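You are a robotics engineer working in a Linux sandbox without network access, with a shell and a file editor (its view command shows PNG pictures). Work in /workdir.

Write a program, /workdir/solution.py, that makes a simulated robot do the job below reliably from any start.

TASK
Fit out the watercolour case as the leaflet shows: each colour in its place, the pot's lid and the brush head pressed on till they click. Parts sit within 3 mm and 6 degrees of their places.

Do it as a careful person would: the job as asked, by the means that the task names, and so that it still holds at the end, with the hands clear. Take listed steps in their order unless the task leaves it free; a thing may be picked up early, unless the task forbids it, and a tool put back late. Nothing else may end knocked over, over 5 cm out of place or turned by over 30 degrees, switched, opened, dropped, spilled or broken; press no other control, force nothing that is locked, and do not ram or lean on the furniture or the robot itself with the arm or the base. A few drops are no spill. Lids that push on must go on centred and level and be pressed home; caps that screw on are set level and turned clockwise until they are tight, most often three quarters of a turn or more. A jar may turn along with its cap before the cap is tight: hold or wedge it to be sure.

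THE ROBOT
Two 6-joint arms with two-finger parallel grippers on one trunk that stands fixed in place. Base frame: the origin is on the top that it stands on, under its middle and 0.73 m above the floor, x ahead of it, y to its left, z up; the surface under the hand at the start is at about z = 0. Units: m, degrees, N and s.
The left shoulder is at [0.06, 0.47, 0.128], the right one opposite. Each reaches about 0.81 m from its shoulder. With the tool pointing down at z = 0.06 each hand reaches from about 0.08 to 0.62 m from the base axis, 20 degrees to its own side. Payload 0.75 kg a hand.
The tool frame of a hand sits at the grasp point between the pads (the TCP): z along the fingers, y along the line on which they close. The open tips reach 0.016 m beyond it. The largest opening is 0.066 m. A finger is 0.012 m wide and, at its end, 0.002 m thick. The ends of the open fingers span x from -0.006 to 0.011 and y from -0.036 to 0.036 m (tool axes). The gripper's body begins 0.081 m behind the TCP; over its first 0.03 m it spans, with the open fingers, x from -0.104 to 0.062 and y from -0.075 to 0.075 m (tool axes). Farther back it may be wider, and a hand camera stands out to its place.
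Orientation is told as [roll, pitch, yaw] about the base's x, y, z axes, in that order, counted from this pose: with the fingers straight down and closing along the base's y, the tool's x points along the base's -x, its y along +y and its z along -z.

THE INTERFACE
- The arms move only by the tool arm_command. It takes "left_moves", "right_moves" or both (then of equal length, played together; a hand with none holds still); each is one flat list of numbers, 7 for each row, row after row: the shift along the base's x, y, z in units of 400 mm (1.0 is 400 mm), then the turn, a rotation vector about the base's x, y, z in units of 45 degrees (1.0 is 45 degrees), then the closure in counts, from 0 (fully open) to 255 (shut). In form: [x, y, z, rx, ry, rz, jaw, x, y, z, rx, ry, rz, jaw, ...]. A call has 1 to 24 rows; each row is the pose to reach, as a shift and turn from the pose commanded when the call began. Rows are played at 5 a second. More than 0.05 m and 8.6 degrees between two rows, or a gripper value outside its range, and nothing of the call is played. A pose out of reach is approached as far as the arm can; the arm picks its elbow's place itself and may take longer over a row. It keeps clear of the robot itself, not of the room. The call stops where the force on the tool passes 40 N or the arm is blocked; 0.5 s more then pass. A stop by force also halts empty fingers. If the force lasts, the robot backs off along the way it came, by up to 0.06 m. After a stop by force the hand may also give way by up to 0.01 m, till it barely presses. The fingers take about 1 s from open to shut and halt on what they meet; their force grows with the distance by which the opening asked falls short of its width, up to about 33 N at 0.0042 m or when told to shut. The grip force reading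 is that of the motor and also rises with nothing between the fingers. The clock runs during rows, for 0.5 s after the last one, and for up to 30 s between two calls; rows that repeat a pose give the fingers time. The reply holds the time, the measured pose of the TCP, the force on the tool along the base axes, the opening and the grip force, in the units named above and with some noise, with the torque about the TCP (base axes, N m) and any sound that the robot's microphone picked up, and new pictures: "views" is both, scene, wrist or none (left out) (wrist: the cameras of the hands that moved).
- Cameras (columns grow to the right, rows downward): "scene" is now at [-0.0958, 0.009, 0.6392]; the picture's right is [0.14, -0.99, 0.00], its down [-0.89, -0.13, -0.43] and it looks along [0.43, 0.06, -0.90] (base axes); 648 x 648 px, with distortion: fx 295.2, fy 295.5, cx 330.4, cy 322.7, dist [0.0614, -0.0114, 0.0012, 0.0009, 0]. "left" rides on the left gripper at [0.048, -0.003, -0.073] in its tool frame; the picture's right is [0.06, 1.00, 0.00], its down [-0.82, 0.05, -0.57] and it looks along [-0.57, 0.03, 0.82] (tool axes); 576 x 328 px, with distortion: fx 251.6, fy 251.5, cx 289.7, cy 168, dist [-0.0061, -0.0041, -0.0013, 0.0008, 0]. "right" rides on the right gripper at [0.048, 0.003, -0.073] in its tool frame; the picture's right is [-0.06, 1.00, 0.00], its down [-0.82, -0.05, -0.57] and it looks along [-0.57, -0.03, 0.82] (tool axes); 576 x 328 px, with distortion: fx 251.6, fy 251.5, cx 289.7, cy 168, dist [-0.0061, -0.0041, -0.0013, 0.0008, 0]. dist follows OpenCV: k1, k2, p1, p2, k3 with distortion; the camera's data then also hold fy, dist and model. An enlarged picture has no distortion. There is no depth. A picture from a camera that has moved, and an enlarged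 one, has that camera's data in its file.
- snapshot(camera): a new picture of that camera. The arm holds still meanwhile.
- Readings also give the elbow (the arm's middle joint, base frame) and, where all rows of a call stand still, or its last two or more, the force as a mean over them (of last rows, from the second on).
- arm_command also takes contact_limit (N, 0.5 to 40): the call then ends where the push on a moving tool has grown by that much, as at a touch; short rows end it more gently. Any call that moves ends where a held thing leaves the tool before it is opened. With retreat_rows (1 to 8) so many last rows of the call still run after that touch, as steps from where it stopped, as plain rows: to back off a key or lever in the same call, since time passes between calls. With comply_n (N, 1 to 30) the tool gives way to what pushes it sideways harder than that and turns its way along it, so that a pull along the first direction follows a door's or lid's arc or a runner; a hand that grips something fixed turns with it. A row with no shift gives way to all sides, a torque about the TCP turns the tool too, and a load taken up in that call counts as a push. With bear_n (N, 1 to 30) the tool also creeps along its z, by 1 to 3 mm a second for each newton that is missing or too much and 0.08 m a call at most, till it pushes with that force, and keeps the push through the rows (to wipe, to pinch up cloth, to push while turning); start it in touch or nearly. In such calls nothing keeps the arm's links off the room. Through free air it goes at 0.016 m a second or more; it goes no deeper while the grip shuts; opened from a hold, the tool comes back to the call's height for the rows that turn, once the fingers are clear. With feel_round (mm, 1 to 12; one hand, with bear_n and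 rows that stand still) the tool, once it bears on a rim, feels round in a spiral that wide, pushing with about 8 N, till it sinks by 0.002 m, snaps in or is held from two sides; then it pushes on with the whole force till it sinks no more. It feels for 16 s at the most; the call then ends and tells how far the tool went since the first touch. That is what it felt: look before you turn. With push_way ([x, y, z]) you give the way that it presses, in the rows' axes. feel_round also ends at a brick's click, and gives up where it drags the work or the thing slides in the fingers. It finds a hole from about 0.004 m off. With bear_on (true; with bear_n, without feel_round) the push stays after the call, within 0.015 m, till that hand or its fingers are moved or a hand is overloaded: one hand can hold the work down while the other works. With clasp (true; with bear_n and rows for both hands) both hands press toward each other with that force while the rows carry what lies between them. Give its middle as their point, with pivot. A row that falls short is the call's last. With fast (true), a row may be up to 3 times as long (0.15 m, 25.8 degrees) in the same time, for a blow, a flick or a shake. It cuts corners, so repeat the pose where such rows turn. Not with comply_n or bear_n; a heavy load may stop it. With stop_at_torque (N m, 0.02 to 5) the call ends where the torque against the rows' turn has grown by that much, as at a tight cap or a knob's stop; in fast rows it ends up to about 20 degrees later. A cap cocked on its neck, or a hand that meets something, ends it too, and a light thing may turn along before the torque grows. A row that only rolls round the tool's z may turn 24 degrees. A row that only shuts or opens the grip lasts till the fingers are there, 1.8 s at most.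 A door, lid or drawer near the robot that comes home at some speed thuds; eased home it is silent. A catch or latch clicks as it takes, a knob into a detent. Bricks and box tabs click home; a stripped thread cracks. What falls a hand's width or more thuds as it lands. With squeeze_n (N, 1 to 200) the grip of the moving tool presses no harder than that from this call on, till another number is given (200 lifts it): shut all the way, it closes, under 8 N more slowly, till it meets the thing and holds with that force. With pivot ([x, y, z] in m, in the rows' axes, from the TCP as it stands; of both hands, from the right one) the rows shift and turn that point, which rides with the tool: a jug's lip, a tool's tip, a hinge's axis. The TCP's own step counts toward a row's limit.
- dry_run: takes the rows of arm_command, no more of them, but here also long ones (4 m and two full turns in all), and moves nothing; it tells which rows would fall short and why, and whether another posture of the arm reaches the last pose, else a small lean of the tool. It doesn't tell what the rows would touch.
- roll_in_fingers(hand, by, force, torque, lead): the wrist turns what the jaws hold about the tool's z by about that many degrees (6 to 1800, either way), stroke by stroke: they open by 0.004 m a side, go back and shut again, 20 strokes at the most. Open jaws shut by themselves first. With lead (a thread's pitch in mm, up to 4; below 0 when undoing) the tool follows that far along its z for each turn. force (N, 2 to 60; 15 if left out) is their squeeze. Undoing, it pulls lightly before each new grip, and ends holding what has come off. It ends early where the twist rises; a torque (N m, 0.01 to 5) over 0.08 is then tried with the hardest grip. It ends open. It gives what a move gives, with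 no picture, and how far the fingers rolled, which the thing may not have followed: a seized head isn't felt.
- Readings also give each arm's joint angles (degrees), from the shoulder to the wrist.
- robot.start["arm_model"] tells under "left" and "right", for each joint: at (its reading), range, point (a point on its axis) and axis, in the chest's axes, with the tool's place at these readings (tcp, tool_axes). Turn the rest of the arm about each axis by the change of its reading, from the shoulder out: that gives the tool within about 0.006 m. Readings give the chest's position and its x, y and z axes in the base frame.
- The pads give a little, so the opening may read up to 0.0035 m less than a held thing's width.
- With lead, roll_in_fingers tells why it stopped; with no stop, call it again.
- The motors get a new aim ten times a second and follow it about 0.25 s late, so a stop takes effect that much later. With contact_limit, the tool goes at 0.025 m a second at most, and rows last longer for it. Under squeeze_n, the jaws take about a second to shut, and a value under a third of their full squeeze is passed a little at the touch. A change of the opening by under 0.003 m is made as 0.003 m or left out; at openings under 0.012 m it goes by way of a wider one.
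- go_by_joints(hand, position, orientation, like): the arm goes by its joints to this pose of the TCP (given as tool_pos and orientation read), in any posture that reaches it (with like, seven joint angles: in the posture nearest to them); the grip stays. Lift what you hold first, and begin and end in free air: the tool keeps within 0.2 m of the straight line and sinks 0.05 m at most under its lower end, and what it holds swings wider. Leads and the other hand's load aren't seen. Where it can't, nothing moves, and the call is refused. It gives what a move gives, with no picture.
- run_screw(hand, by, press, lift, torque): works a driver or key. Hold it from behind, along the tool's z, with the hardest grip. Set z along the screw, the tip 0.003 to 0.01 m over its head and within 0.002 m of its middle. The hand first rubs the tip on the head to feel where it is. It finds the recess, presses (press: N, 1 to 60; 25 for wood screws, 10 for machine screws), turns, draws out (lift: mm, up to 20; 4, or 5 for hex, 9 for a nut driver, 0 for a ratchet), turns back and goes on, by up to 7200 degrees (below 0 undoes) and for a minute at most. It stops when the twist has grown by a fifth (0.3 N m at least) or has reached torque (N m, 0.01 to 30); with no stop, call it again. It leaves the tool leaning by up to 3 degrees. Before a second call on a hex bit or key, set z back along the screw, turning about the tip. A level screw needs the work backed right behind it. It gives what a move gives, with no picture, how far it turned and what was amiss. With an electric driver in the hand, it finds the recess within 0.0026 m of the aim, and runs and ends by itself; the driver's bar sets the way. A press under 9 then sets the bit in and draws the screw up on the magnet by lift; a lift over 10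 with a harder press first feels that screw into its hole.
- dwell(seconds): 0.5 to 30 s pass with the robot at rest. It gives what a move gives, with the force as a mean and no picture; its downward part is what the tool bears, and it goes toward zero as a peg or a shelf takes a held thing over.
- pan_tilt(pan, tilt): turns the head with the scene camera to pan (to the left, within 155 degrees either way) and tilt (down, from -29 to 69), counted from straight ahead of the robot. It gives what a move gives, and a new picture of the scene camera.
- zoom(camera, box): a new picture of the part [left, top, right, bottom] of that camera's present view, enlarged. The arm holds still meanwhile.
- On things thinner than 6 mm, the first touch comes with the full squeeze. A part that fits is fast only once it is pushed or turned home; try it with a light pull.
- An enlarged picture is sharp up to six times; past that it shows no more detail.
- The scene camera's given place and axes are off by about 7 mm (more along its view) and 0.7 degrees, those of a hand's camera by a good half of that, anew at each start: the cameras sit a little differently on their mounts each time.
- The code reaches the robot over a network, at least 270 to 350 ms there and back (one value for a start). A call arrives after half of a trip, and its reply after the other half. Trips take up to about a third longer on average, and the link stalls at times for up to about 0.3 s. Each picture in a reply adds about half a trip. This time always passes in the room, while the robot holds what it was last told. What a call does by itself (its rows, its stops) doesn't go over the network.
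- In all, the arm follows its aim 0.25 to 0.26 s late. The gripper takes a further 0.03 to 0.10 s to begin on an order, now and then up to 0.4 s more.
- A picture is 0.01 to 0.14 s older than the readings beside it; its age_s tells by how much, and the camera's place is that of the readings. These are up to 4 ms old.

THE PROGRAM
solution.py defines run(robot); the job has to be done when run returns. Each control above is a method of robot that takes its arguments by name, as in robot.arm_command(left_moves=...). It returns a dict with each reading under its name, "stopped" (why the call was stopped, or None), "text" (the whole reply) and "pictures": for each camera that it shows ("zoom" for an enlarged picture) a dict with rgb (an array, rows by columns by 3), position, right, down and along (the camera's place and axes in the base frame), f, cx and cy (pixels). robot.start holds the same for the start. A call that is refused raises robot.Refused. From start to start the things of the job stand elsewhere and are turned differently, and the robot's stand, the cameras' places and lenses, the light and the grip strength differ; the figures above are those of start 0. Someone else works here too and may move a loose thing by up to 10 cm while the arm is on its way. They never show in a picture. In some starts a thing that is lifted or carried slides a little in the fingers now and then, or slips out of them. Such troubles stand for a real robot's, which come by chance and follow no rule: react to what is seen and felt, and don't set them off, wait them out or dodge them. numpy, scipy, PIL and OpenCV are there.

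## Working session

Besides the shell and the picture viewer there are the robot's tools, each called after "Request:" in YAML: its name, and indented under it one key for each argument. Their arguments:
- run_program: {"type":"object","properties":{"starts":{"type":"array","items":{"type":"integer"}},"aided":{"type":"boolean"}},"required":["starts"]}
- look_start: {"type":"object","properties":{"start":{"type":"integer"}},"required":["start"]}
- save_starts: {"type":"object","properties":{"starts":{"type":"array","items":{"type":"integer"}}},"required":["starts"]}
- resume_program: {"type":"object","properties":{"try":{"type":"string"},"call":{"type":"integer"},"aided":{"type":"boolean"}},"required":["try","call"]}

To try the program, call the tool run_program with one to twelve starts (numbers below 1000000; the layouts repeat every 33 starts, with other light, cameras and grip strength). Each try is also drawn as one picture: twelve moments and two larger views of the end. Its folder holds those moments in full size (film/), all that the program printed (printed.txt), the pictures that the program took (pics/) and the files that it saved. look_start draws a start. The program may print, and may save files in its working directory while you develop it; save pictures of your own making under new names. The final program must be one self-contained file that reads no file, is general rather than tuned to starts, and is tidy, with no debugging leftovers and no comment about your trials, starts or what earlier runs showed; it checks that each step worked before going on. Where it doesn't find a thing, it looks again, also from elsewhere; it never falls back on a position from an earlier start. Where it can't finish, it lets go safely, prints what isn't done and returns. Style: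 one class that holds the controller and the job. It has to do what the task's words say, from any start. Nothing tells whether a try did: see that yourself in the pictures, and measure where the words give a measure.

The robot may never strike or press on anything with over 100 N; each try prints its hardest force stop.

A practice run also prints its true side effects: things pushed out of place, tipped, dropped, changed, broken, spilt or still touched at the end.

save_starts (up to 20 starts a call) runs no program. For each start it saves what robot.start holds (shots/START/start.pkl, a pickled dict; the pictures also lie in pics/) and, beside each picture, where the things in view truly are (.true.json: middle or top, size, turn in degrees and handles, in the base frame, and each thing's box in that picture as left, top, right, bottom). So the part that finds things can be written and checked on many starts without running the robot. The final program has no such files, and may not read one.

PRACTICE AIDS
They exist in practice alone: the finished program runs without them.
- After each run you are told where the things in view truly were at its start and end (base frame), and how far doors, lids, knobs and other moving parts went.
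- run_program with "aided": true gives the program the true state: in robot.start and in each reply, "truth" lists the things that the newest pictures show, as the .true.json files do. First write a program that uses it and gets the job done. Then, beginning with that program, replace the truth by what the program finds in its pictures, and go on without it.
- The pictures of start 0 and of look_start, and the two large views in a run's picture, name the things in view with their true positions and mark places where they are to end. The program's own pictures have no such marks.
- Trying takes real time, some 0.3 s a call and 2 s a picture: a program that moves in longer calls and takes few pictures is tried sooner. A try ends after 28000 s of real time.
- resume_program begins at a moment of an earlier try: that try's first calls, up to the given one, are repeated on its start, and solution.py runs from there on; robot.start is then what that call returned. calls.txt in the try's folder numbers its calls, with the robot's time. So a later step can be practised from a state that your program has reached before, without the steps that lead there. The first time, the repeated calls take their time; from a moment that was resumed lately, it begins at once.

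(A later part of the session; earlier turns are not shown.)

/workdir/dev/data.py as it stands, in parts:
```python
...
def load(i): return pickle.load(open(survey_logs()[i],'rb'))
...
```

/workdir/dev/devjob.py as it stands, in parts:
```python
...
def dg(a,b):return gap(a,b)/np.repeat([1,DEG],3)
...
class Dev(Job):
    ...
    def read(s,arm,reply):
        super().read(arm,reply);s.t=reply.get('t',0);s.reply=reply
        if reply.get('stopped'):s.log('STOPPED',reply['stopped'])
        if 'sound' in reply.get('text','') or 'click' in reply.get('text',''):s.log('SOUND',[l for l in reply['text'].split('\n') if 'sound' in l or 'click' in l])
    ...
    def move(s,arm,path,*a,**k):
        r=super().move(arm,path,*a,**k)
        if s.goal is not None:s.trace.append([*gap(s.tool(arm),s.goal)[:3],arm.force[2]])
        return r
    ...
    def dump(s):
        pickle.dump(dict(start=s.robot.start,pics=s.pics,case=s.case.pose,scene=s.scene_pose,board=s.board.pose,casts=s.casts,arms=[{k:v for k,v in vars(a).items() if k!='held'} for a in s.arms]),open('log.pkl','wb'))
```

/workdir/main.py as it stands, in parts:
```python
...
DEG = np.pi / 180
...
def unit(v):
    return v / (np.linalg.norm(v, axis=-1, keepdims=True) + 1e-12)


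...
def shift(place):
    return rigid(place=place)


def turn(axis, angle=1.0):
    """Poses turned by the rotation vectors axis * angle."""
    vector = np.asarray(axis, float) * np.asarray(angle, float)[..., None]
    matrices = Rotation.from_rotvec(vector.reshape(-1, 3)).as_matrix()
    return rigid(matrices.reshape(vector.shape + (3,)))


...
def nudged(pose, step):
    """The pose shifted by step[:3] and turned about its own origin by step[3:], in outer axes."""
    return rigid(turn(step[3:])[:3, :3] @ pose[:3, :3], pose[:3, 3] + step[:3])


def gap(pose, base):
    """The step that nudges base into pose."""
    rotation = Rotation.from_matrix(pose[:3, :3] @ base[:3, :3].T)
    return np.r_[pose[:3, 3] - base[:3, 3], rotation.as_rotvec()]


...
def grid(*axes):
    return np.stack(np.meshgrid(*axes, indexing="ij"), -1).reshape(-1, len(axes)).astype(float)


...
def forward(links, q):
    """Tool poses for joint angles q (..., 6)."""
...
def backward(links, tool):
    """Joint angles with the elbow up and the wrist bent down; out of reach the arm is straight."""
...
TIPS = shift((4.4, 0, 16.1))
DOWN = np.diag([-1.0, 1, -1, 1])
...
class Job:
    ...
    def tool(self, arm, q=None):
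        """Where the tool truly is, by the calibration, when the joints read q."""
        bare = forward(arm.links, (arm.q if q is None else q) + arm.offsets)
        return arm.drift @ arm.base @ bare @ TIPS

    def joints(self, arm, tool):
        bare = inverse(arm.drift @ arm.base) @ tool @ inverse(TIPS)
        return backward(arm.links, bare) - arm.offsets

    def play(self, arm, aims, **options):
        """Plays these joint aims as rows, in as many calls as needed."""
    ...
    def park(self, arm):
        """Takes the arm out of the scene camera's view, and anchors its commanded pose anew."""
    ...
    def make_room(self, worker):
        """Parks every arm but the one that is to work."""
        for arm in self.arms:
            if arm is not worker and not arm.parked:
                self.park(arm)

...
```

View /tmp/a.png

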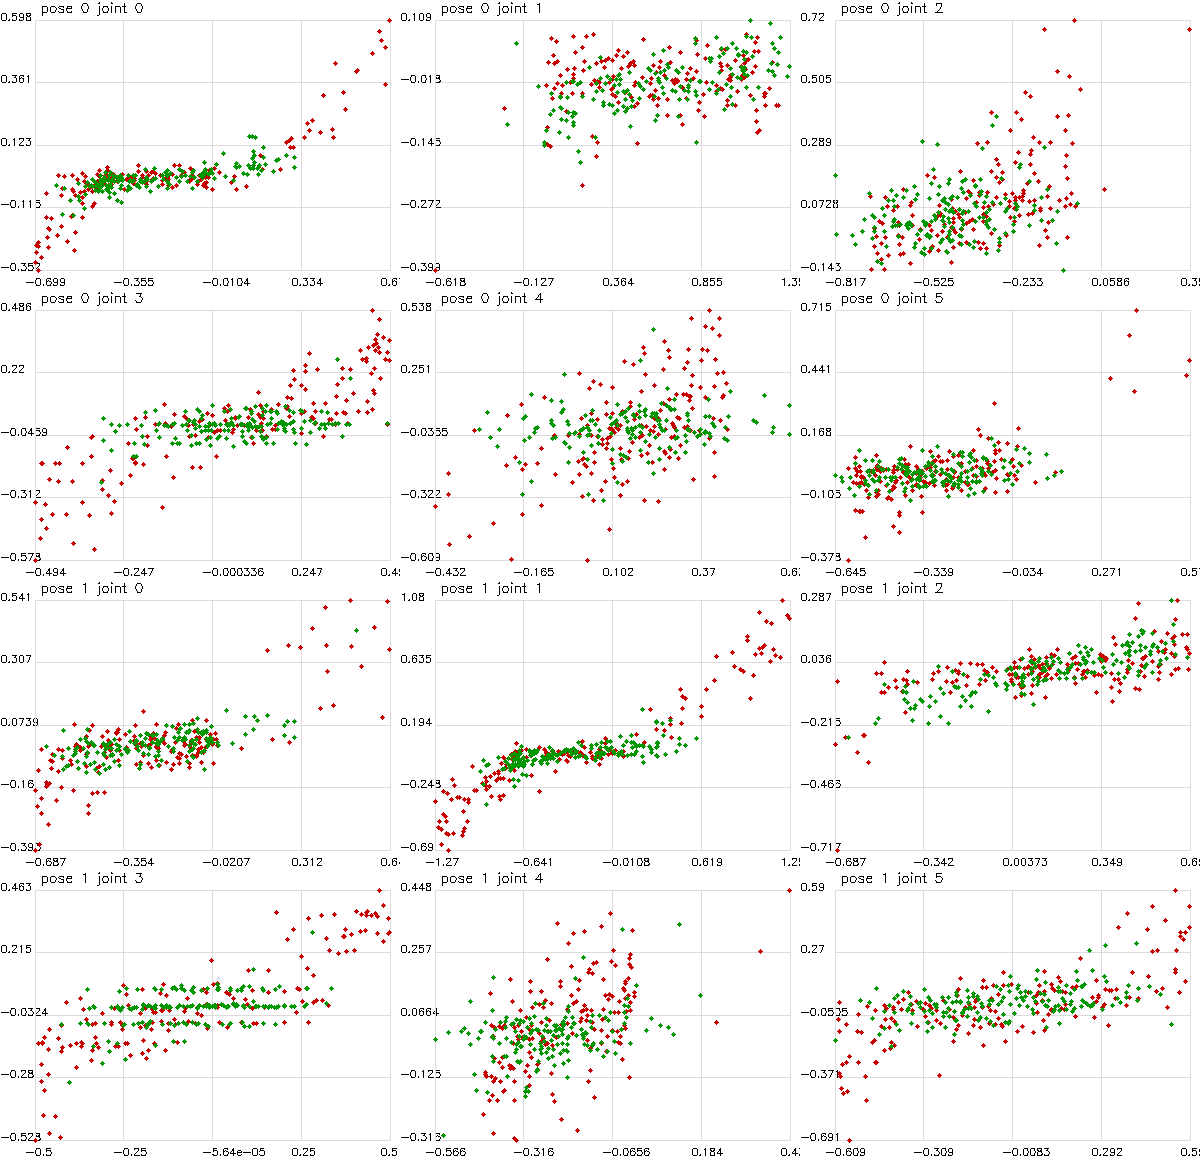

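```bash
cd /workdir && cat > solution.py <<'EOF'
import sys,pickle
sys.path.insert(0,'/workdir');sys.path.insert(0,'/workdir/dev')
from devjob import *
def run(robot):
    J=Dev(robot);D=[]
    J.make_room(None)
    rng=np.random.default_rng(1)
    for arm,s in zip(J.arms,(1,-1)):
        for x,y,lean in [(420,80,0),(300,330,0),(520,300,20),(200,150,-15),(330,0,25)]:
            P=shift((x,y*s,190))@turn(Z,DEG*rng.uniform(-60,60))@DOWN
            P=nudged(P,np.r_[0,0,0,-np.cross(Z,unit((P[:3,3]-arm.links.shoulder)*[1,1,0]))*lean*DEG])
            q0=J.joints(arm,P);J.move(arm,q0);a0=arm.aim.copy();L=[]
            for k in range(8):
                h=rng.choice([-1,1],6) if k%2==0 else -h
                a=a0+rng.uniform(-.5,.5,6)*DEG;b=a-h*2.0*DEG
                J.play(arm,np.array([(arm.aim+b)/2,b,b,(a+b)/2,a,a]));L.append((h,(a-arm.q)/DEG))
            D.append((arm.name,q0,np.array(L)))
        J.park(arm)
    pickle.dump((D,arm.links),open('D.pkl','wb'))
EOF
cat > /tmp/h.py <<'EOF'
import sys,pickle,glob
sys.path.insert(0,'/workdir');sys.path.insert(0,'/workdir/dev')
from devjob import *
for f in sorted(glob.glob('runs/019*/D.pkl')):
  D,links=pickle.load(open(f,'rb'));print(f);R=[]
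  for n,q,L in D:
    h,l=L[:,0],L[:,1];sag=l.mean(0);F=(l*h).mean(0);R.append(l-sag-F*h)
    print(n[0],sag,F)
  print('scatter',np.vstack(R).std(0)*1.15)
EOF
```

```text
(no output)
```

Request:
run_program:
  starts: [1,2,3]
  aided: true

```text
start 1: the program ran to its end; ended at 216 s after 98 calls; force stops 0; side effects: none; picture: runs/019_start1/film.png
truly, at the start (base frame, m): pan carrier middle [0.471, -0.199, 0.018], turned 82.0 degrees; pan carrier middle [0.405, -0.183, 0.018], turned -90.0 degrees; yellow paint pan middle [0.34, 0.5, 0.015], turned -145.0 degrees; orange paint pan middle [0.205, 0.328, 0.019], turned 159.0 degrees; red paint pan middle [0.539, 0.415, 0.007], turned 172.0 degrees; pink paint pan middle [0.242, 0.513, 0.007], turned 30.0 degrees; purple paint pan middle [0.389, 0.467, 0.019], turned 173.0 degrees; blue paint pan middle [0.389, 0.349, 0.019], turned -96.0 degrees; teal paint pan middle [0.221, 0.396, 0.019], turned 170.0 degrees; green paint pan middle [0.291, 0.453, 0.019], turned 76.0 degrees; beige paint pan middle [0.324, 0.26, 0.019], turned 42.0 degrees; brown paint pan middle [0.435, 0.471, 0.019], turned 10.0 degrees; grey paint pan middle [0.49, 0.406, 0.019], turned 25.0 degrees; black paint pan middle [0.163, 0.222, 0.007], turned 93.0 degrees; mixing dish middle [0.32, -0.135, 0.021], turned -169.0 degrees; blotting block middle [0.206, 0.141, 0.023], turned -31.0 degrees
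truly, at the end (base frame, m): pan carrier middle [0.471, -0.199, 0.018], turned 82.0 degrees; pan carrier middle [0.405, -0.183, 0.018], turned -90.0 degrees; yellow paint pan middle [0.34, 0.5, 0.015], turned -145.0 degrees; orange paint pan middle [0.205, 0.328, 0.019], turned 159.0 degrees; red paint pan middle [0.539, 0.415, 0.007], turned 172.0 degrees; pink paint pan middle [0.242, 0.513, 0.007], turned 30.0 degrees; purple paint pan middle [0.389, 0.467, 0.019], turned 173.0 degrees; blue paint pan middle [0.389, 0.349, 0.019], turned -96.0 degrees; teal paint pan middle [0.221, 0.396, 0.019], turned 170.0 degrees; green paint pan middle [0.291, 0.453, 0.019], turned 76.0 degrees; beige paint pan middle [0.324, 0.26, 0.019], turned 42.0 degrees; brown paint pan middle [0.435, 0.471, 0.019], turned 10.0 degrees; grey paint pan middle [0.49, 0.406, 0.019], turned 25.0 degrees; black paint pan middle [0.163, 0.222, 0.007], turned 93.0 degrees; mixing dish middle [0.32, -0.135, 0.021], turned -169.0 degrees; blotting block middle [0.206, 0.141, 0.023], turned -31.0 degrees

start 2: the program ran to its end; ended at 218 s after 98 calls; force stops 0; side effects: none; picture: runs/019_start2/film.png
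truly, at the start (base frame, m): pan carrier middle [0.522, -0.249, 0.018], turned 26.0 degrees; pan carrier middle [0.391, -0.242, 0.018], turned -98.0 degrees; yellow paint pan middle [0.457, 0.3, 0.019], turned -40.0 degrees; orange paint pan middle [0.525, 0.485, 0.017], turned -108.0 degrees; red paint pan middle [0.356, 0.498, 0.015], turned -180.0 degrees; pink paint pan middle [0.187, 0.346, 0.013], turned 114.0 degrees; purple paint pan middle [0.372, 0.285, 0.019], turned -78.0 degrees; blue paint pan middle [0.34, 0.438, 0.019], turned 152.0 degrees; teal paint pan middle [0.242, 0.514, 0.007], turned 128.0 degrees; green paint pan middle [0.418, 0.362, 0.019], turned -16.0 degrees; beige paint pan middle [0.209, 0.085, 0.019], turned 9.0 degrees; brown paint pan middle [0.202, 0.206, 0.019], turned 28.0 degrees; grey paint pan middle [0.159, 0.264, 0.007], turned -117.0 degrees; black paint pan middle [0.393, 0.546, 0.007], turned -142.0 degrees; mixing dish middle [0.32, -0.104, 0.021], turned -147.0 degrees; blotting block middle [0.175, -0.162, 0.017], turned -167.0 degrees
truly, at the end (base frame, m): pan carrier middle [0.522, -0.249, 0.018], turned 26.0 degrees; pan carrier middle [0.391, -0.242, 0.018], turned -98.0 degrees; yellow paint pan middle [0.457, 0.3, 0.019], turned -40.0 degrees; orange paint pan middle [0.525, 0.485, 0.017], turned -108.0 degrees; red paint pan middle [0.356, 0.498, 0.015], turned -180.0 degrees; pink paint pan middle [0.187, 0.346, 0.013], turned 114.0 degrees; purple paint pan middle [0.372, 0.285, 0.019], turned -78.0 degrees; blue paint pan middle [0.34, 0.438, 0.019], turned 152.0 degrees; teal paint pan middle [0.242, 0.514, 0.007], turned 128.0 degrees; green paint pan middle [0.418, 0.362, 0.019], turned -16.0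 degrees; beige paint pan middle [0.209, 0.085, 0.019], turned 9.0 degrees; brown paint pan middle [0.202, 0.206, 0.019], turned 28.0 degrees; grey paint pan middle [0.159, 0.264, 0.007], turned -117.0 degrees; black paint pan middle [0.393, 0.546, 0.007], turned -142.0 degrees; mixing dish middle [0.32, -0.104, 0.021], turned -147.0 degrees; blotting block middle [0.175, -0.162, 0.017], turned -167.0 degrees

start 3: the program ran to its end; ended at 218 s after 98 calls; force stops 0; side effects: none; picture: runs/019_start3/film.png
truly, at the start (base frame, m): pan carrier middle [0.531, -0.268, 0.017], turned -27.0 degrees; pan carrier middle [0.405, -0.233, 0.018], turned -90.0 degrees; yellow paint pan middle [0.504, 0.097, 0.019], turned 173.0 degrees; orange paint pan middle [0.336, 0.353, 0.019], turned 82.0 degrees; red paint pan middle [0.204, 0.212, 0.019], turned -15.0 degrees; pink paint pan middle [0.261, 0.308, 0.019], turned -131.0 degrees; purple paint pan middle [0.22, 0.261, 0.019], turned -113.0 degrees; blue paint pan middle [0.544, 0.35, 0.007], turned -2.0 degrees; teal paint pan middle [0.219, 0.441, 0.019], turned -10.0 degrees; green paint pan middle [0.164, 0.338, 0.007], turned -161.0 degrees; beige paint pan middle [0.487, 0.201, 0.019], turned 95.0 degrees; brown paint pan middle [0.547, 0.274, 0.007], turned -96.0 degrees; grey paint pan middle [0.363, 0.212, 0.019], turned -133.0 degrees; black paint pan middle [0.27, 0.228, 0.019], turned 176.0 degrees; mixing dish middle [0.211, -0.002, 0.021], turned 158.0 degrees; blotting block middle [0.18, -0.285, 0.017], turned -74.0 degrees
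truly, at the end (base frame, m): pan carrier middle [0.531, -0.268, 0.017], turned -27.0 degrees; pan carrier middle [0.405, -0.233, 0.018], turned -90.0 degrees; yellow paint pan middle [0.504, 0.097, 0.019], turned 173.0 degrees; orange paint pan middle [0.336, 0.353, 0.019], turned 82.0 degrees; red paint pan middle [0.204, 0.212, 0.019], turned -15.0 degrees; pink paint pan middle [0.261, 0.308, 0.019], turned -131.0 degrees; purple paint pan middle [0.22, 0.261, 0.019], turned -113.0 degrees; blue paint pan middle [0.544, 0.35, 0.007], turned -2.0 degrees; teal paint pan middle [0.219, 0.441, 0.019], turned -10.0 degrees; green paint pan middle [0.164, 0.338, 0.007], turned -161.0 degrees; beige paint pan middle [0.487, 0.201, 0.019], turned 95.0 degrees; brown paint pan middle [0.547, 0.274, 0.007], turned -96.0 degrees; grey paint pan middle [0.363, 0.212, 0.019], turned -133.0 degrees; black paint pan middle [0.27, 0.228, 0.019], turned 176.0 degrees; mixing dish middle [0.211, -0.002, 0.021], turned 158.0 degrees; blotting block middle [0.18, -0.285, 0.017], turned -74.0 degrees
```

```bash
cd /workdir && python3 /tmp/h.py
```

```text
runs/019_start1/D.pkl
l [ 0.02 -1.36 -0.54 -0.01 -0.14 -0.04] [0.16 0.77 0.09 0.11 0.18 0.27]
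l [-0.04 -0.46 -0.62  0.05 -0.05 -0.08] [0.33 0.38 0.45 0.1  0.19 0.22]
l [ 0.05 -0.82 -0.93 -0.09  0.02  0.14] [0.23 0.66 0.42 0.21 0.03 0.41]
l [ 0.11 -0.83 -0.63 -0.04  0.02  0.1 ] [0.22 0.54 0.41 0.11 0.06 0.22]
l [ 0.08 -1.16 -0.56 -0.06 -0.11  0.09] [0.22 0.67 0.41 0.1  0.17 0.34]
r [-0.02 -1.82  0.7   0.08 -0.65 -0.01] [0.16 0.8  0.28 0.12 0.35 0.38]
r [ 0.07 -0.49 -0.57 -0.08  0.01  0.03] [0.28 0.32 0.46 0.15 0.11 0.32]
r [ 0.02 -1.04 -0.66  0.05 -0.14  0.01] [0.23 0.69 0.29 0.19 0.08 0.35]
r [-0.03 -0.85 -0.64 -0.04  0.16 -0.04] [0.28 0.58 0.36 0.2  0.16 0.27]
r [-0.07 -1.07 -0.74 -0.03 -0.09 -0.05] [0.27 0.73 0.35 0.05 0.08 0.35]
scatter [0.13 0.26 0.49 0.14 0.3  0.2 ]
runs/019_start2/D.pkl
l [-0.03 -1.21 -0.84 -0.01  0.14 -0.06] [ 0.19  0.44  0.08  0.11 -0.09  0.41]
l [ 0.05 -0.49 -0.62  0.01  0.01  0.1 ] [0.25 0.32 0.47 0.11 0.04 0.31]
l [-0.03 -1.01 -0.69 -0.01 -0.02 -0.02] [0.29 0.59 0.45 0.17 0.13 0.43]
l [ 0.01 -0.85 -0.49 -0.04  0.02 -0.02] [0.24 0.58 0.37 0.18 0.18 0.34]
l [-0.04 -1.1  -0.6   0.01 -0.19 -0.05] [0.2  0.79 0.59 0.12 0.27 0.35]
r [-0.04 -1.51 -0.46 -0.   -0.1  -0.08] [0.21 0.96 1.02 0.06 0.38 0.45]
r [-0.02 -0.58 -0.53  0.02 -0.05 -0.03] [0.37 0.49 0.52 0.12 0.15 0.35]
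r [ 0.01 -1.23 -0.27 -0.01 -0.34 -0.04] [0.25 0.68 0.48 0.12 0.1  0.44]
r [-0.05 -0.87 -0.59  0.04  0.08 -0.06] [0.36 0.55 0.65 0.11 0.11 0.39]
r [-0.07 -1.18 -0.54  0.03 -0.14 -0.09] [0.31 0.77 0.43 0.23 0.12 0.47]
scatter [0.12 0.24 0.44 0.13 0.27 0.19]
runs/019_start3/D.pkl
l [-0.02 -1.67 -0.27  0.06 -0.1  -0.01] [ 0.22  0.59  0.07  0.08 -0.4   0.33]
l [ 0.   -0.58 -0.56  0.01  0.03  0.08] [0.32 0.48 0.53 0.18 0.05 0.23]
l [ 0.01 -1.03 -0.63  0.02 -0.04  0.01] [0.27 0.65 0.35 0.13 0.13 0.33]
l [ 0.08 -0.86 -0.45  0.02 -0.06  0.  ] [0.27 0.56 0.24 0.1  0.23 0.32]
l [-0.05 -1.01 -0.8   0.05 -0.05 -0.11] [0.22 0.65 0.3  0.06 0.02 0.26]
r [-0.02 -1.56 -0.19  0.02 -0.33 -0.05] [0.21 0.7  0.52 0.15 0.   0.38]
r [-0.09 -0.64 -0.52  0.04 -0.02 -0.04] [0.37 0.34 0.47 0.03 0.19 0.45]
r [ 0.09 -1.01 -0.59 -0.05 -0.08  0.16] [0.39 0.65 0.47 0.15 0.09 0.19]
r [ 0.04 -0.81 -0.62 -0.02  0.08 -0.03] [0.37 0.59 0.53 0.18 0.17 0.35]
r [ 0.03 -1.12 -0.59 -0.08 -0.19  0.02] [ 0.25  0.58  0.49  0.11 -0.02  0.32]
scatter [0.12 0.25 0.53 0.14 0.32 0.15]
```

```bash
cd /workdir && cat > /tmp/h.py <<'EOF'
import sys,pickle,glob
sys.path.insert(0,'/workdir');sys.path.insert(0,'/workdir/dev')
from devjob import *
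A=[]
for f in sorted(glob.glob('runs/019*/D.pkl')):
  D,links=pickle.load(open(f,'rb'));A+=D
for k in range(5):
    R=[];C=[];S=[]
    for n,q,L in A[k::5]:
        h,l=L[:,0],L[:,1];sag=l.mean(0);F=(l*h).mean(0);r=(l-sag-F*h)*1.15;R.append(r);S.append(np.r_[sag[1:3],F])
        rad=unit((forward(links,q)[:3,3]-links.shoulder)*[1,1,0]);B=np.array([rad,np.cross(Z,rad),Z])
        C+=[(dg(forward(links,q+x*DEG)@TIPS,forward(links,q)@TIPS).reshape(2,3)@B.T).ravel() for x in r]
    R=np.vstack(R);print(q/DEG,'\n sag,F',np.mean(S,0),'\n scatter',R.std(0),'cart',np.std(C,0),'corr',np.corrcoef(R.T)[[1,1,2,0,0],[2,4,4,3,5]])
EOF
python3 /tmp/h.py
```

```text
[ 47.01  44.7   24.57   0.   110.74  37.93] 
 sag,F [-1.52 -0.27  0.19  0.71  0.34  0.11  0.07  0.37] 
 scatter [0.08 0.47 0.99 0.12 0.53 0.12] cart [1.2  0.68 3.73 0.11 0.57 0.1 ] corr [-0.67  0.69 -0.83 -0.36  0.46]
[ 29.42 -14.92 110.2    0.    84.71  70.14] 
 sag,F [-0.54 -0.57  0.32  0.39  0.48  0.11  0.12  0.31] 
 scatter [0.19 0.15 0.18 0.12 0.14 0.22] cart [0.67 0.82 0.63 0.12 0.14 0.12] corr [-0.75  0.47 -0.71 -0.48  0.83]
[19.95 11.9  81.05  0.12 67.05 32.96] 
 sag,F [-1.02 -0.63  0.28  0.65  0.41  0.16  0.09  0.36] 
 scatter [0.13 0.15 0.22 0.18 0.19 0.22] cart [0.75 0.9  0.86 0.15 0.15 0.14] corr [-0.76  0.39 -0.68 -0.61  0.71]
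[ 65.79   8.95  84.27  -0.16 101.77  88.46] 
 sag,F [-0.85 -0.57  0.29  0.57  0.43  0.15  0.15  0.32] 
 scatter [0.1  0.16 0.22 0.09 0.2  0.14] cart [0.7  0.6  0.8  0.1  0.21 0.13] corr [-0.68  0.58 -0.68 -0.29  0.43]
[ 59.62  18.03  73.9    0.25  63.07 108.23] 
 sag,F [-1.11 -0.64  0.24  0.7   0.43  0.11  0.11  0.35] 
 scatter [0.09 0.14 0.31 0.15 0.25 0.19] cart [0.69 0.71 1.12 0.13 0.14 0.14] corr [-0.78  0.59 -0.85 -0.52  0.58]
```

```bash
cd /workdir && cat > solution.py <<'EOF'
import sys,pickle
sys.path.insert(0,'/workdir');sys.path.insert(0,'/workdir/dev')
from devjob import *
def run(robot):
    J=Dev(robot);D={}
    J.make_room(None)
    arm=J.arms[0]
    P=shift((360,150,110))@turn(Z,-80*DEG)@DOWN
    q0=J.joints(arm,P);J.move(arm,q0);J.move(arm,q0)
    for s in (1.5,-1.2,1,-.8,.5,0):J.play(arm,np.array([q0+DEG*np.array([0,-1,-.6,0,0,0])+s*DEG*np.array([.28,.6,.43,.1,.1,.3])]*2))
    def rec(k,r):
        J.read(arm,r);D.setdefault(k,[]).append(np.r_[1000*np.array(r['left_tool_pos']),r['left_orientation'],r['left_contact_force'],r['left_moment']])
    def cart(d,n=1,rep=0,**k):
        return robot.arm_command(left_moves=[x for i in [*range(1,n+1)]+[n]*rep for x in [*(np.array(d)/400*i/n).tolist(),0,0,0,0]],views='none',**k)
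    for s in (0,.02,.1,.3,1,2):
        for k in range(16):rec(('z',s),cart((0,0,s*(-1)**k)))
    for k in range(16):rec(('z n=6',1),cart((0,0,(-1)**k),6))
    for k in range(16):rec(('z rep=3',1),cart((0,0,(-1)**k),1,3))
    for n,rep in((1,0),(1,3),(8,0)):
      for k in range(24):
        r=cart((0,0,14*(-1)**k),n,rep)
        if k%2:rec(('back14',n,rep),r)
    pickle.dump((D,arm.links),open('D.pkl','wb'))
EOF
cat > /tmp/h.py <<'EOF'
import sys,pickle,glob
sys.path.insert(0,'/workdir');sys.path.insert(0,'/workdir/dev')
from devjob import *
D,links=pickle.load(open('runs/020_start1/D.pkl','rb'))
for k,L in D.items():
    L=np.array(L);print(k,(L[2:]-L[:-2]).std(0)/1.41)
EOF
```

```text
(no output)
```

Request:
run_program:
  starts: [1]
  aided: true

```text
start 1: the program ran to its end; ended at 296 s after 212 calls; force stops 0; side effects: none; picture: runs/020_start1/film.png
truly, at the start (base frame, m): pan carrier middle [0.471, -0.199, 0.018], turned 82.0 degrees; pan carrier middle [0.405, -0.183, 0.018], turned -90.0 degrees; yellow paint pan middle [0.34, 0.5, 0.015], turned -145.0 degrees; orange paint pan middle [0.205, 0.328, 0.019], turned 159.0 degrees; red paint pan middle [0.539, 0.415, 0.007], turned 172.0 degrees; pink paint pan middle [0.242, 0.513, 0.007], turned 30.0 degrees; purple paint pan middle [0.389, 0.467, 0.019], turned 173.0 degrees; blue paint pan middle [0.389, 0.349, 0.019], turned -96.0 degrees; teal paint pan middle [0.221, 0.396, 0.019], turned 170.0 degrees; green paint pan middle [0.291, 0.453, 0.019], turned 76.0 degrees; beige paint pan middle [0.324, 0.26, 0.019], turned 42.0 degrees; brown paint pan middle [0.435, 0.471, 0.019], turned 10.0 degrees; grey paint pan middle [0.49, 0.406, 0.019], turned 25.0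 degrees; black paint pan middle [0.163, 0.222, 0.007], turned 93.0 degrees; mixing dish middle [0.32, -0.135, 0.021], turned -169.0 degrees; blotting block middle [0.206, 0.141, 0.023], turned -31.0 degrees
truly, at the end (base frame, m): pan carrier middle [0.471, -0.199, 0.018], turned 82.0 degrees; pan carrier middle [0.405, -0.183, 0.018], turned -90.0 degrees; yellow paint pan middle [0.34, 0.5, 0.015], turned -145.0 degrees; orange paint pan middle [0.205, 0.328, 0.019], turned 159.0 degrees; red paint pan middle [0.539, 0.415, 0.007], turned 172.0 degrees; pink paint pan middle [0.242, 0.513, 0.007], turned 30.0 degrees; purple paint pan middle [0.389, 0.467, 0.019], turned 173.0 degrees; blue paint pan middle [0.389, 0.349, 0.019], turned -96.0 degrees; teal paint pan middle [0.221, 0.396, 0.019], turned 170.0 degrees; green paint pan middle [0.291, 0.453, 0.019], turned 76.0 degrees; beige paint pan middle [0.324, 0.26, 0.019], turned 42.0 degrees; brown paint pan middle [0.435, 0.471, 0.019], turned 10.0 degrees; grey paint pan middle [0.49, 0.406, 0.019], turned 25.0 degrees; black paint pan middle [0.163, 0.222, 0.007], turned 93.0 degrees; mixing dish middle [0.32, -0.135, 0.021], turned -169.0 degrees; blotting block middle [0.206, 0.141, 0.023], turned -31.0 degrees
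```

```bash
cd /workdir && python3 /tmp/h.py
```

```text
('z', 0) [0.04 0.02 0.03 0.02 0.02 0.   0.42 0.59 0.34 0.02 0.03 0.02]
('z', 0.02) [0.03 0.   0.07 0.   0.02 0.   0.41 0.45 0.4  0.01 0.03 0.02]
('z', 0.1) [0.09 0.07 0.04 0.   0.05 0.   0.64 0.86 0.57 0.04 0.03 0.02]
('z', 0.3) [0.06 0.06 0.05 0.   0.04 0.   0.85 1.23 0.46 0.03 0.02 0.01]
('z', 1) [0.1  0.11 0.03 0.02 0.03 0.   1.36 1.07 0.7  0.03 0.04 0.04]
('z', 2) [0.08 0.09 0.04 0.03 0.04 0.   0.71 0.65 0.67 0.03 0.02 0.03]
('z n=6', 1) [0.14 0.1  0.07 0.02 0.06 0.   1.55 1.78 0.82 0.04 0.03 0.03]
('z rep=3', 1) [0.12 0.11 0.04 0.02 0.05 0.   1.24 1.13 0.38 0.05 0.05 0.02]
('back14', 1, 0) [0.2  0.32 0.73 0.04 0.06 0.   0.34 0.45 0.5  0.02 0.03 0.02]
('back14', 1, 3) [0.27 0.35 0.84 0.05 0.07 0.   0.48 1.01 0.21 0.02 0.02 0.03]
('back14', 8, 0) [0.34 0.35 0.66 0.06 0.09 0.   0.58 0.42 0.6  0.02 0.02 0.02]
```

```bash
cd /workdir && cat > solution.py <<'EOF'
import sys,pickle
sys.path.insert(0,'/workdir');sys.path.insert(0,'/workdir/dev')
from devjob import *
def fr(arm):return DEG*np.array([.27,.27,.42,.11,.11,.33])+np.array([0,.36,0,0,0,0])*np.abs(arm.sag)
def step(J,arm,dq,gain=.6):
    h=np.sign(dq)*(np.abs(dq)>1e-6);goal=arm.q+dq;F=fr(arm)
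    first=arm.q+arm.sag+.7*F*h;aim=goal+arm.sag+F*h
    n=int(np.linalg.norm(gap(forward(arm.links,aim),forward(arm.links,first))[:3])/6)+1
    J.play(arm,np.array([first,*np.linspace(first,aim,n+1)[1:],aim]));J.calls+=1
    arm.sag=arm.sag+gain*(goal-arm.q)*np.abs(h)
def jac(J,arm):
    T=J.tool(arm);return np.array([gap(J.tool(arm,arm.q+1e-4*e),T)/1e-4 for e in np.eye(6)]).T
def subset(J,arm,pose,W):
    A=jac(J,arm)*W[:,None];e=gap(pose,J.tool(arm))*W;best=[]
    for s in grid(*[(0,1)]*6):
        dq=np.linalg.lstsq(A*s,e,rcond=1e-9)[0]*s
        best.append((((e-A@dq)**2).sum()+((A*s*DEG*np.array([.09,.12,.16,.08,.1,.12]))**2).sum()+1e3*(s.sum()==0),dq))
    return min(best,key=lambda x:x[0])[1]
def run(robot):
    J=Dev(robot);D={}
    J.make_room(None);rng=np.random.default_rng(0)
    arm=J.arms[0]
    W=1/np.array([.3,.3,1,.6*DEG,.6*DEG,.5*DEG])
    def ok(P):
        g=gap(P,J.tool(arm));return np.hypot(*g[:2])<.35 and abs(g[2])<1.2 and np.abs(g[3:]).max()<.7*DEG
    def full(P,dead=0.):
        dq=J.joints(arm,P)-arm.q;return dq*(np.abs(dq)>dead*DEG)
    def trans(d):
        J.play(arm,np.array([backward(arm.links,shift(d)@forward(arm.links,arm.aim))]*2));J.calls+=1
    for trial in range(16):
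      P=shift((rng.uniform(310,420),rng.uniform(-30,180),100))@turn(Z,rng.choice([-90,0])*DEG)@DOWN
      for name in 'ABCD':
        J.calls=0
        J.move(arm,J.joints(arm,shift((*rng.normal(size=2)*3,25))@P));J.calls=0
        H=shift(2.5*Z)@P
        step(J,arm,full(shift(7*Z)@P),1);step(J,arm,full(H))
        for k in range(14):
            if ok(H):break
            step(J,arm,full(H,.05) if name=='A' else subset(J,arm,H,W))
        g0=dg(J.tool(arm),P)
        G=shift(-.5*Z)@P
        if name=='A':step(J,arm,full(shift(-(g0[2]+.5)*Z)@J.tool(arm),.05))
        if name=='B':step(J,arm,subset(J,arm,G,W))
        if name=='C':
            dq=np.zeros(6);dq[1]=-(g0[2]+.5)/jac(J,arm)[2,1];step(J,arm,dq)
        if name=='D':
            dq=np.zeros(6);dq[1]=-(g0[2]+.5)/jac(J,arm)[2,1];h=np.sign(dq)
            a=arm.aim.copy();a[1]=arm.q[1]+dq[1]+arm.sag[1]+fr(arm)[1]*h[1];J.play(arm,np.array([a,a]))
        D.setdefault(name,[]).append(np.r_[J.calls,g0,dg(J.tool(arm),P)])
        rad=unit((P[:3,3]-arm.links.shoulder)*[1,1,0]);B=np.array([rad[:2],np.cross(Z,rad)[:2]])
        for i in(1,7):D[name][-1][i:i+2]=B@D[name][-1][i:i+2]
    pickle.dump(D,open('D.pkl','wb'))
EOF
cat > /tmp/h.py <<'EOF'
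import sys,pickle,glob
import numpy as np
np.set_printoptions(precision=2,suppress=True,linewidth=200)
D=pickle.load(open(glob.glob('runs/'+sys.argv[1]+'*/D.pkl')[0],'rb'))
for k,L in D.items():
    L=np.array(L);print(k,L[:,0].astype(int),'\n mean',L.mean(0)[1:],'\n std ',L.std(0)[1:])
EOF
```

```text
(no output)
```

Request:
run_program:
  starts: [1]
  aided: true

```text
start 1: the program crashed; ended at 566 s after 374 calls; force stops 0; side effects: pb case is still touched; picture: runs/021_start1/film.png
truly, at the start (base frame, m): pan carrier middle [0.471, -0.199, 0.018], turned 82.0 degrees; pan carrier middle [0.405, -0.183, 0.018], turned -90.0 degrees; yellow paint pan middle [0.34, 0.5, 0.015], turned -145.0 degrees; orange paint pan middle [0.205, 0.328, 0.019], turned 159.0 degrees; red paint pan middle [0.539, 0.415, 0.007], turned 172.0 degrees; pink paint pan middle [0.242, 0.513, 0.007], turned 30.0 degrees; purple paint pan middle [0.389, 0.467, 0.019], turned 173.0 degrees; blue paint pan middle [0.389, 0.349, 0.019], turned -96.0 degrees; teal paint pan middle [0.221, 0.396, 0.019], turned 170.0 degrees; green paint pan middle [0.291, 0.453, 0.019], turned 76.0 degrees; beige paint pan middle [0.324, 0.26, 0.019], turned 42.0 degrees; brown paint pan middle [0.435, 0.471, 0.019], turned 10.0 degrees; grey paint pan middle [0.49, 0.406, 0.019], turned 25.0 degrees; black paint pan middle [0.163, 0.222, 0.007], turned 93.0 degrees; mixing dish middle [0.32, -0.135, 0.021], turned -169.0 degrees; blotting block middle [0.206, 0.141, 0.023], turned -31.0 degrees
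truly, at the end (base frame, m): pan carrier middle [0.471, -0.199, 0.018], turned 82.0 degrees; pan carrier middle [0.405, -0.183, 0.018], turned -90.0 degrees; yellow paint pan middle [0.34, 0.5, 0.015], turned -145.0 degrees; orange paint pan middle [0.204, 0.328, 0.019], turned 159.0 degrees; red paint pan middle [0.539, 0.415, 0.007], turned 172.0 degrees; pink paint pan middle [0.242, 0.513, 0.007], turned 30.0 degrees; purple paint pan middle [0.389, 0.467, 0.019], turned 173.0 degrees; blue paint pan middle [0.389, 0.349, 0.019], turned -96.0 degrees; teal paint pan middle [0.22, 0.396, 0.019], turned 170.0 degrees; green paint pan middle [0.291, 0.453, 0.019], turned 76.0 degrees; beige paint pan middle [0.324, 0.26, 0.019], turned 42.0 degrees; brown paint pan middle [0.435, 0.471, 0.019], turned 10.0 degrees; grey paint pan middle [0.49, 0.406, 0.019], turned 25.0 degrees; black paint pan middle [0.163, 0.222, 0.007], turned 93.0 degrees; mixing dish middle [0.32, -0.135, 0.021], turned -169.0 degrees; blotting block middle [0.205, 0.141, 0.023], turned -31.0 degrees
Traceback (most recent call last):
  File "solution.py", line 39, in run
    step(J,arm,full(H,.05) if name=='A' else subset(J,arm,H,W))
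    ~~~~^^^^^^^^^^^^^^^^^^^^^^^^^^^^^^^^^^^^^^^^^^^^^^^^^^^^^^^
  File "solution.py", line 9, in step
    J.play(arm,np.array([first,*np.linspace(first,aim,n+1)[1:],aim]));J.calls+=1
    ~~~~~~^^^^^^^^^^^^^^^^^^^^^^^^^^^^^^^^^^^^^^^^^^^^^^^^^^^^^^^^^^^
  File "/workdir/main.py", line 736, in play
    reply = self.robot.arm_command(**{arm.name + "_moves": np.ravel(rows).tolist()},
Refused: row 1 steps farther than a row can; nothing moved
```

```bash
cd /workdir && python3 /tmp/h.py 021
```

```text
Traceback (most recent call last):
  File "/tmp/h.py", line 4, in <module>
    D=pickle.load(open(glob.glob('runs/'+sys.argv[1]+'*/D.pkl')[0],'rb'))
                       ~~~~~~~~~~~~~~~~~~~~~~~~~~~~~~~~~~~~~~~~^^^
IndexError: list index out of range
```

```bash
cd /workdir && sed -i 's/rng.uniform(310,420),rng.uniform(-30,180),100/rng.uniform(310,420),rng.uniform(70,200),85/' solution.py && grep -n "uniform(310" solution.py
```

```text
31:      P=shift((rng.uniform(310,420),rng.uniform(70,200),85))@turn(Z,rng.choice([-90,0])*DEG)@DOWN
```

Request:
run_program:
  starts: [1]
  aided: true

```text
start 1: the program ran to its end; ended at 910 s after 611 calls; force stops 0; side effects: none; picture: runs/022_start1/film.png
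truly, at the start (base frame, m): pan carrier middle [0.471, -0.199, 0.018], turned 82.0 degrees; pan carrier middle [0.405, -0.183, 0.018], turned -90.0 degrees; yellow paint pan middle [0.34, 0.5, 0.015], turned -145.0 degrees; orange paint pan middle [0.205, 0.328, 0.019], turned 159.0 degrees; red paint pan middle [0.539, 0.415, 0.007], turned 172.0 degrees; pink paint pan middle [0.242, 0.513, 0.007], turned 30.0 degrees; purple paint pan middle [0.389, 0.467, 0.019], turned 173.0 degrees; blue paint pan middle [0.389, 0.349, 0.019], turned -96.0 degrees; teal paint pan middle [0.221, 0.396, 0.019], turned 170.0 degrees; green paint pan middle [0.291, 0.453, 0.019], turned 76.0 degrees; beige paint pan middle [0.324, 0.26, 0.019], turned 42.0 degrees; brown paint pan middle [0.435, 0.471, 0.019], turned 10.0 degrees; grey paint pan middle [0.49, 0.406, 0.019], turned 25.0 degrees; black paint pan middle [0.163, 0.222, 0.007], turned 93.0 degrees; mixing dish middle [0.32, -0.135, 0.021], turned -169.0 degrees; blotting block middle [0.206, 0.141, 0.023], turned -31.0 degrees
truly, at the end (base frame, m): pan carrier middle [0.471, -0.199, 0.018], turned 82.0 degrees; pan carrier middle [0.405, -0.183, 0.018], turned -90.0 degrees; yellow paint pan middle [0.34, 0.5, 0.015], turned -145.0 degrees; orange paint pan middle [0.205, 0.328, 0.019], turned 159.0 degrees; red paint pan middle [0.539, 0.415, 0.007], turned 172.0 degrees; pink paint pan middle [0.242, 0.513, 0.007], turned 30.0 degrees; purple paint pan middle [0.389, 0.467, 0.019], turned 173.0 degrees; blue paint pan middle [0.389, 0.349, 0.019], turned -96.0 degrees; teal paint pan middle [0.221, 0.396, 0.019], turned 170.0 degrees; green paint pan middle [0.291, 0.453, 0.019], turned 76.0 degrees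; beige paint pan middle [0.324, 0.26, 0.019], turned 42.0 degrees; brown paint pan middle [0.435, 0.471, 0.019], turned 10.0 degrees; grey paint pan middle [0.49, 0.406, 0.019], turned 25.0 degrees; black paint pan middle [0.163, 0.222, 0.007], turned 93.0 degrees; mixing dish middle [0.32, -0.135, 0.021], turned -169.0 degrees; blotting block middle [0.206, 0.141, 0.023], turned -31.0 degrees
```

```bash
cd /workdir && ls runs | tail -2; python3 /tmp/h.py 022
```

```text
021_start1
022_start1
A [17 10 15  5 10 17  6  3  5 17  8 17 13  5  4  8] 
 mean [-0.02  0.03  2.67 -0.02  0.01 -0.01  0.06  0.31 -0.7  -0.02 -0.06  0.  ] 
 std  [0.41 0.28 0.51 0.11 0.11 0.13 0.56 0.4  0.81 0.11 0.15 0.12]
B [ 5  4 11  8 16 15  6  3  9  4  5  3  3 10  6  3] 
 mean [-0.    0.03  2.48 -0.01 -0.04  0.03  0.62  0.02  0.65 -0.02 -0.03 -0.03] 
 std  [0.17 0.17 0.62 0.19 0.19 0.13 0.83 0.34 1.07 0.37 0.26 0.11]
C [15  5  7  3 13  9  4  3 17  5  4  9 17 17  4 10] 
 mean [ 0.08 -0.01  2.64  0.02 -0.11  0.05  0.37  0.21  0.73  0.11 -0.11  0.03] 
 std  [0.3  0.2  0.42 0.28 0.28 0.13 0.55 0.3  0.95 0.25 0.29 0.14]
D [ 7  4  3  2 11  3 10  6  8 16  6 16 11  4  3  4] 
 mean [-0.15 -0.1   2.42 -0.02  0.02 -0.03 -0.04  0.07 -0.5   0.21  0.15 -0.04] 
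 std  [0.52 0.21 1.18 0.27 0.18 0.14 0.93 0.64 1.16 0.35 0.24 0.18]
```

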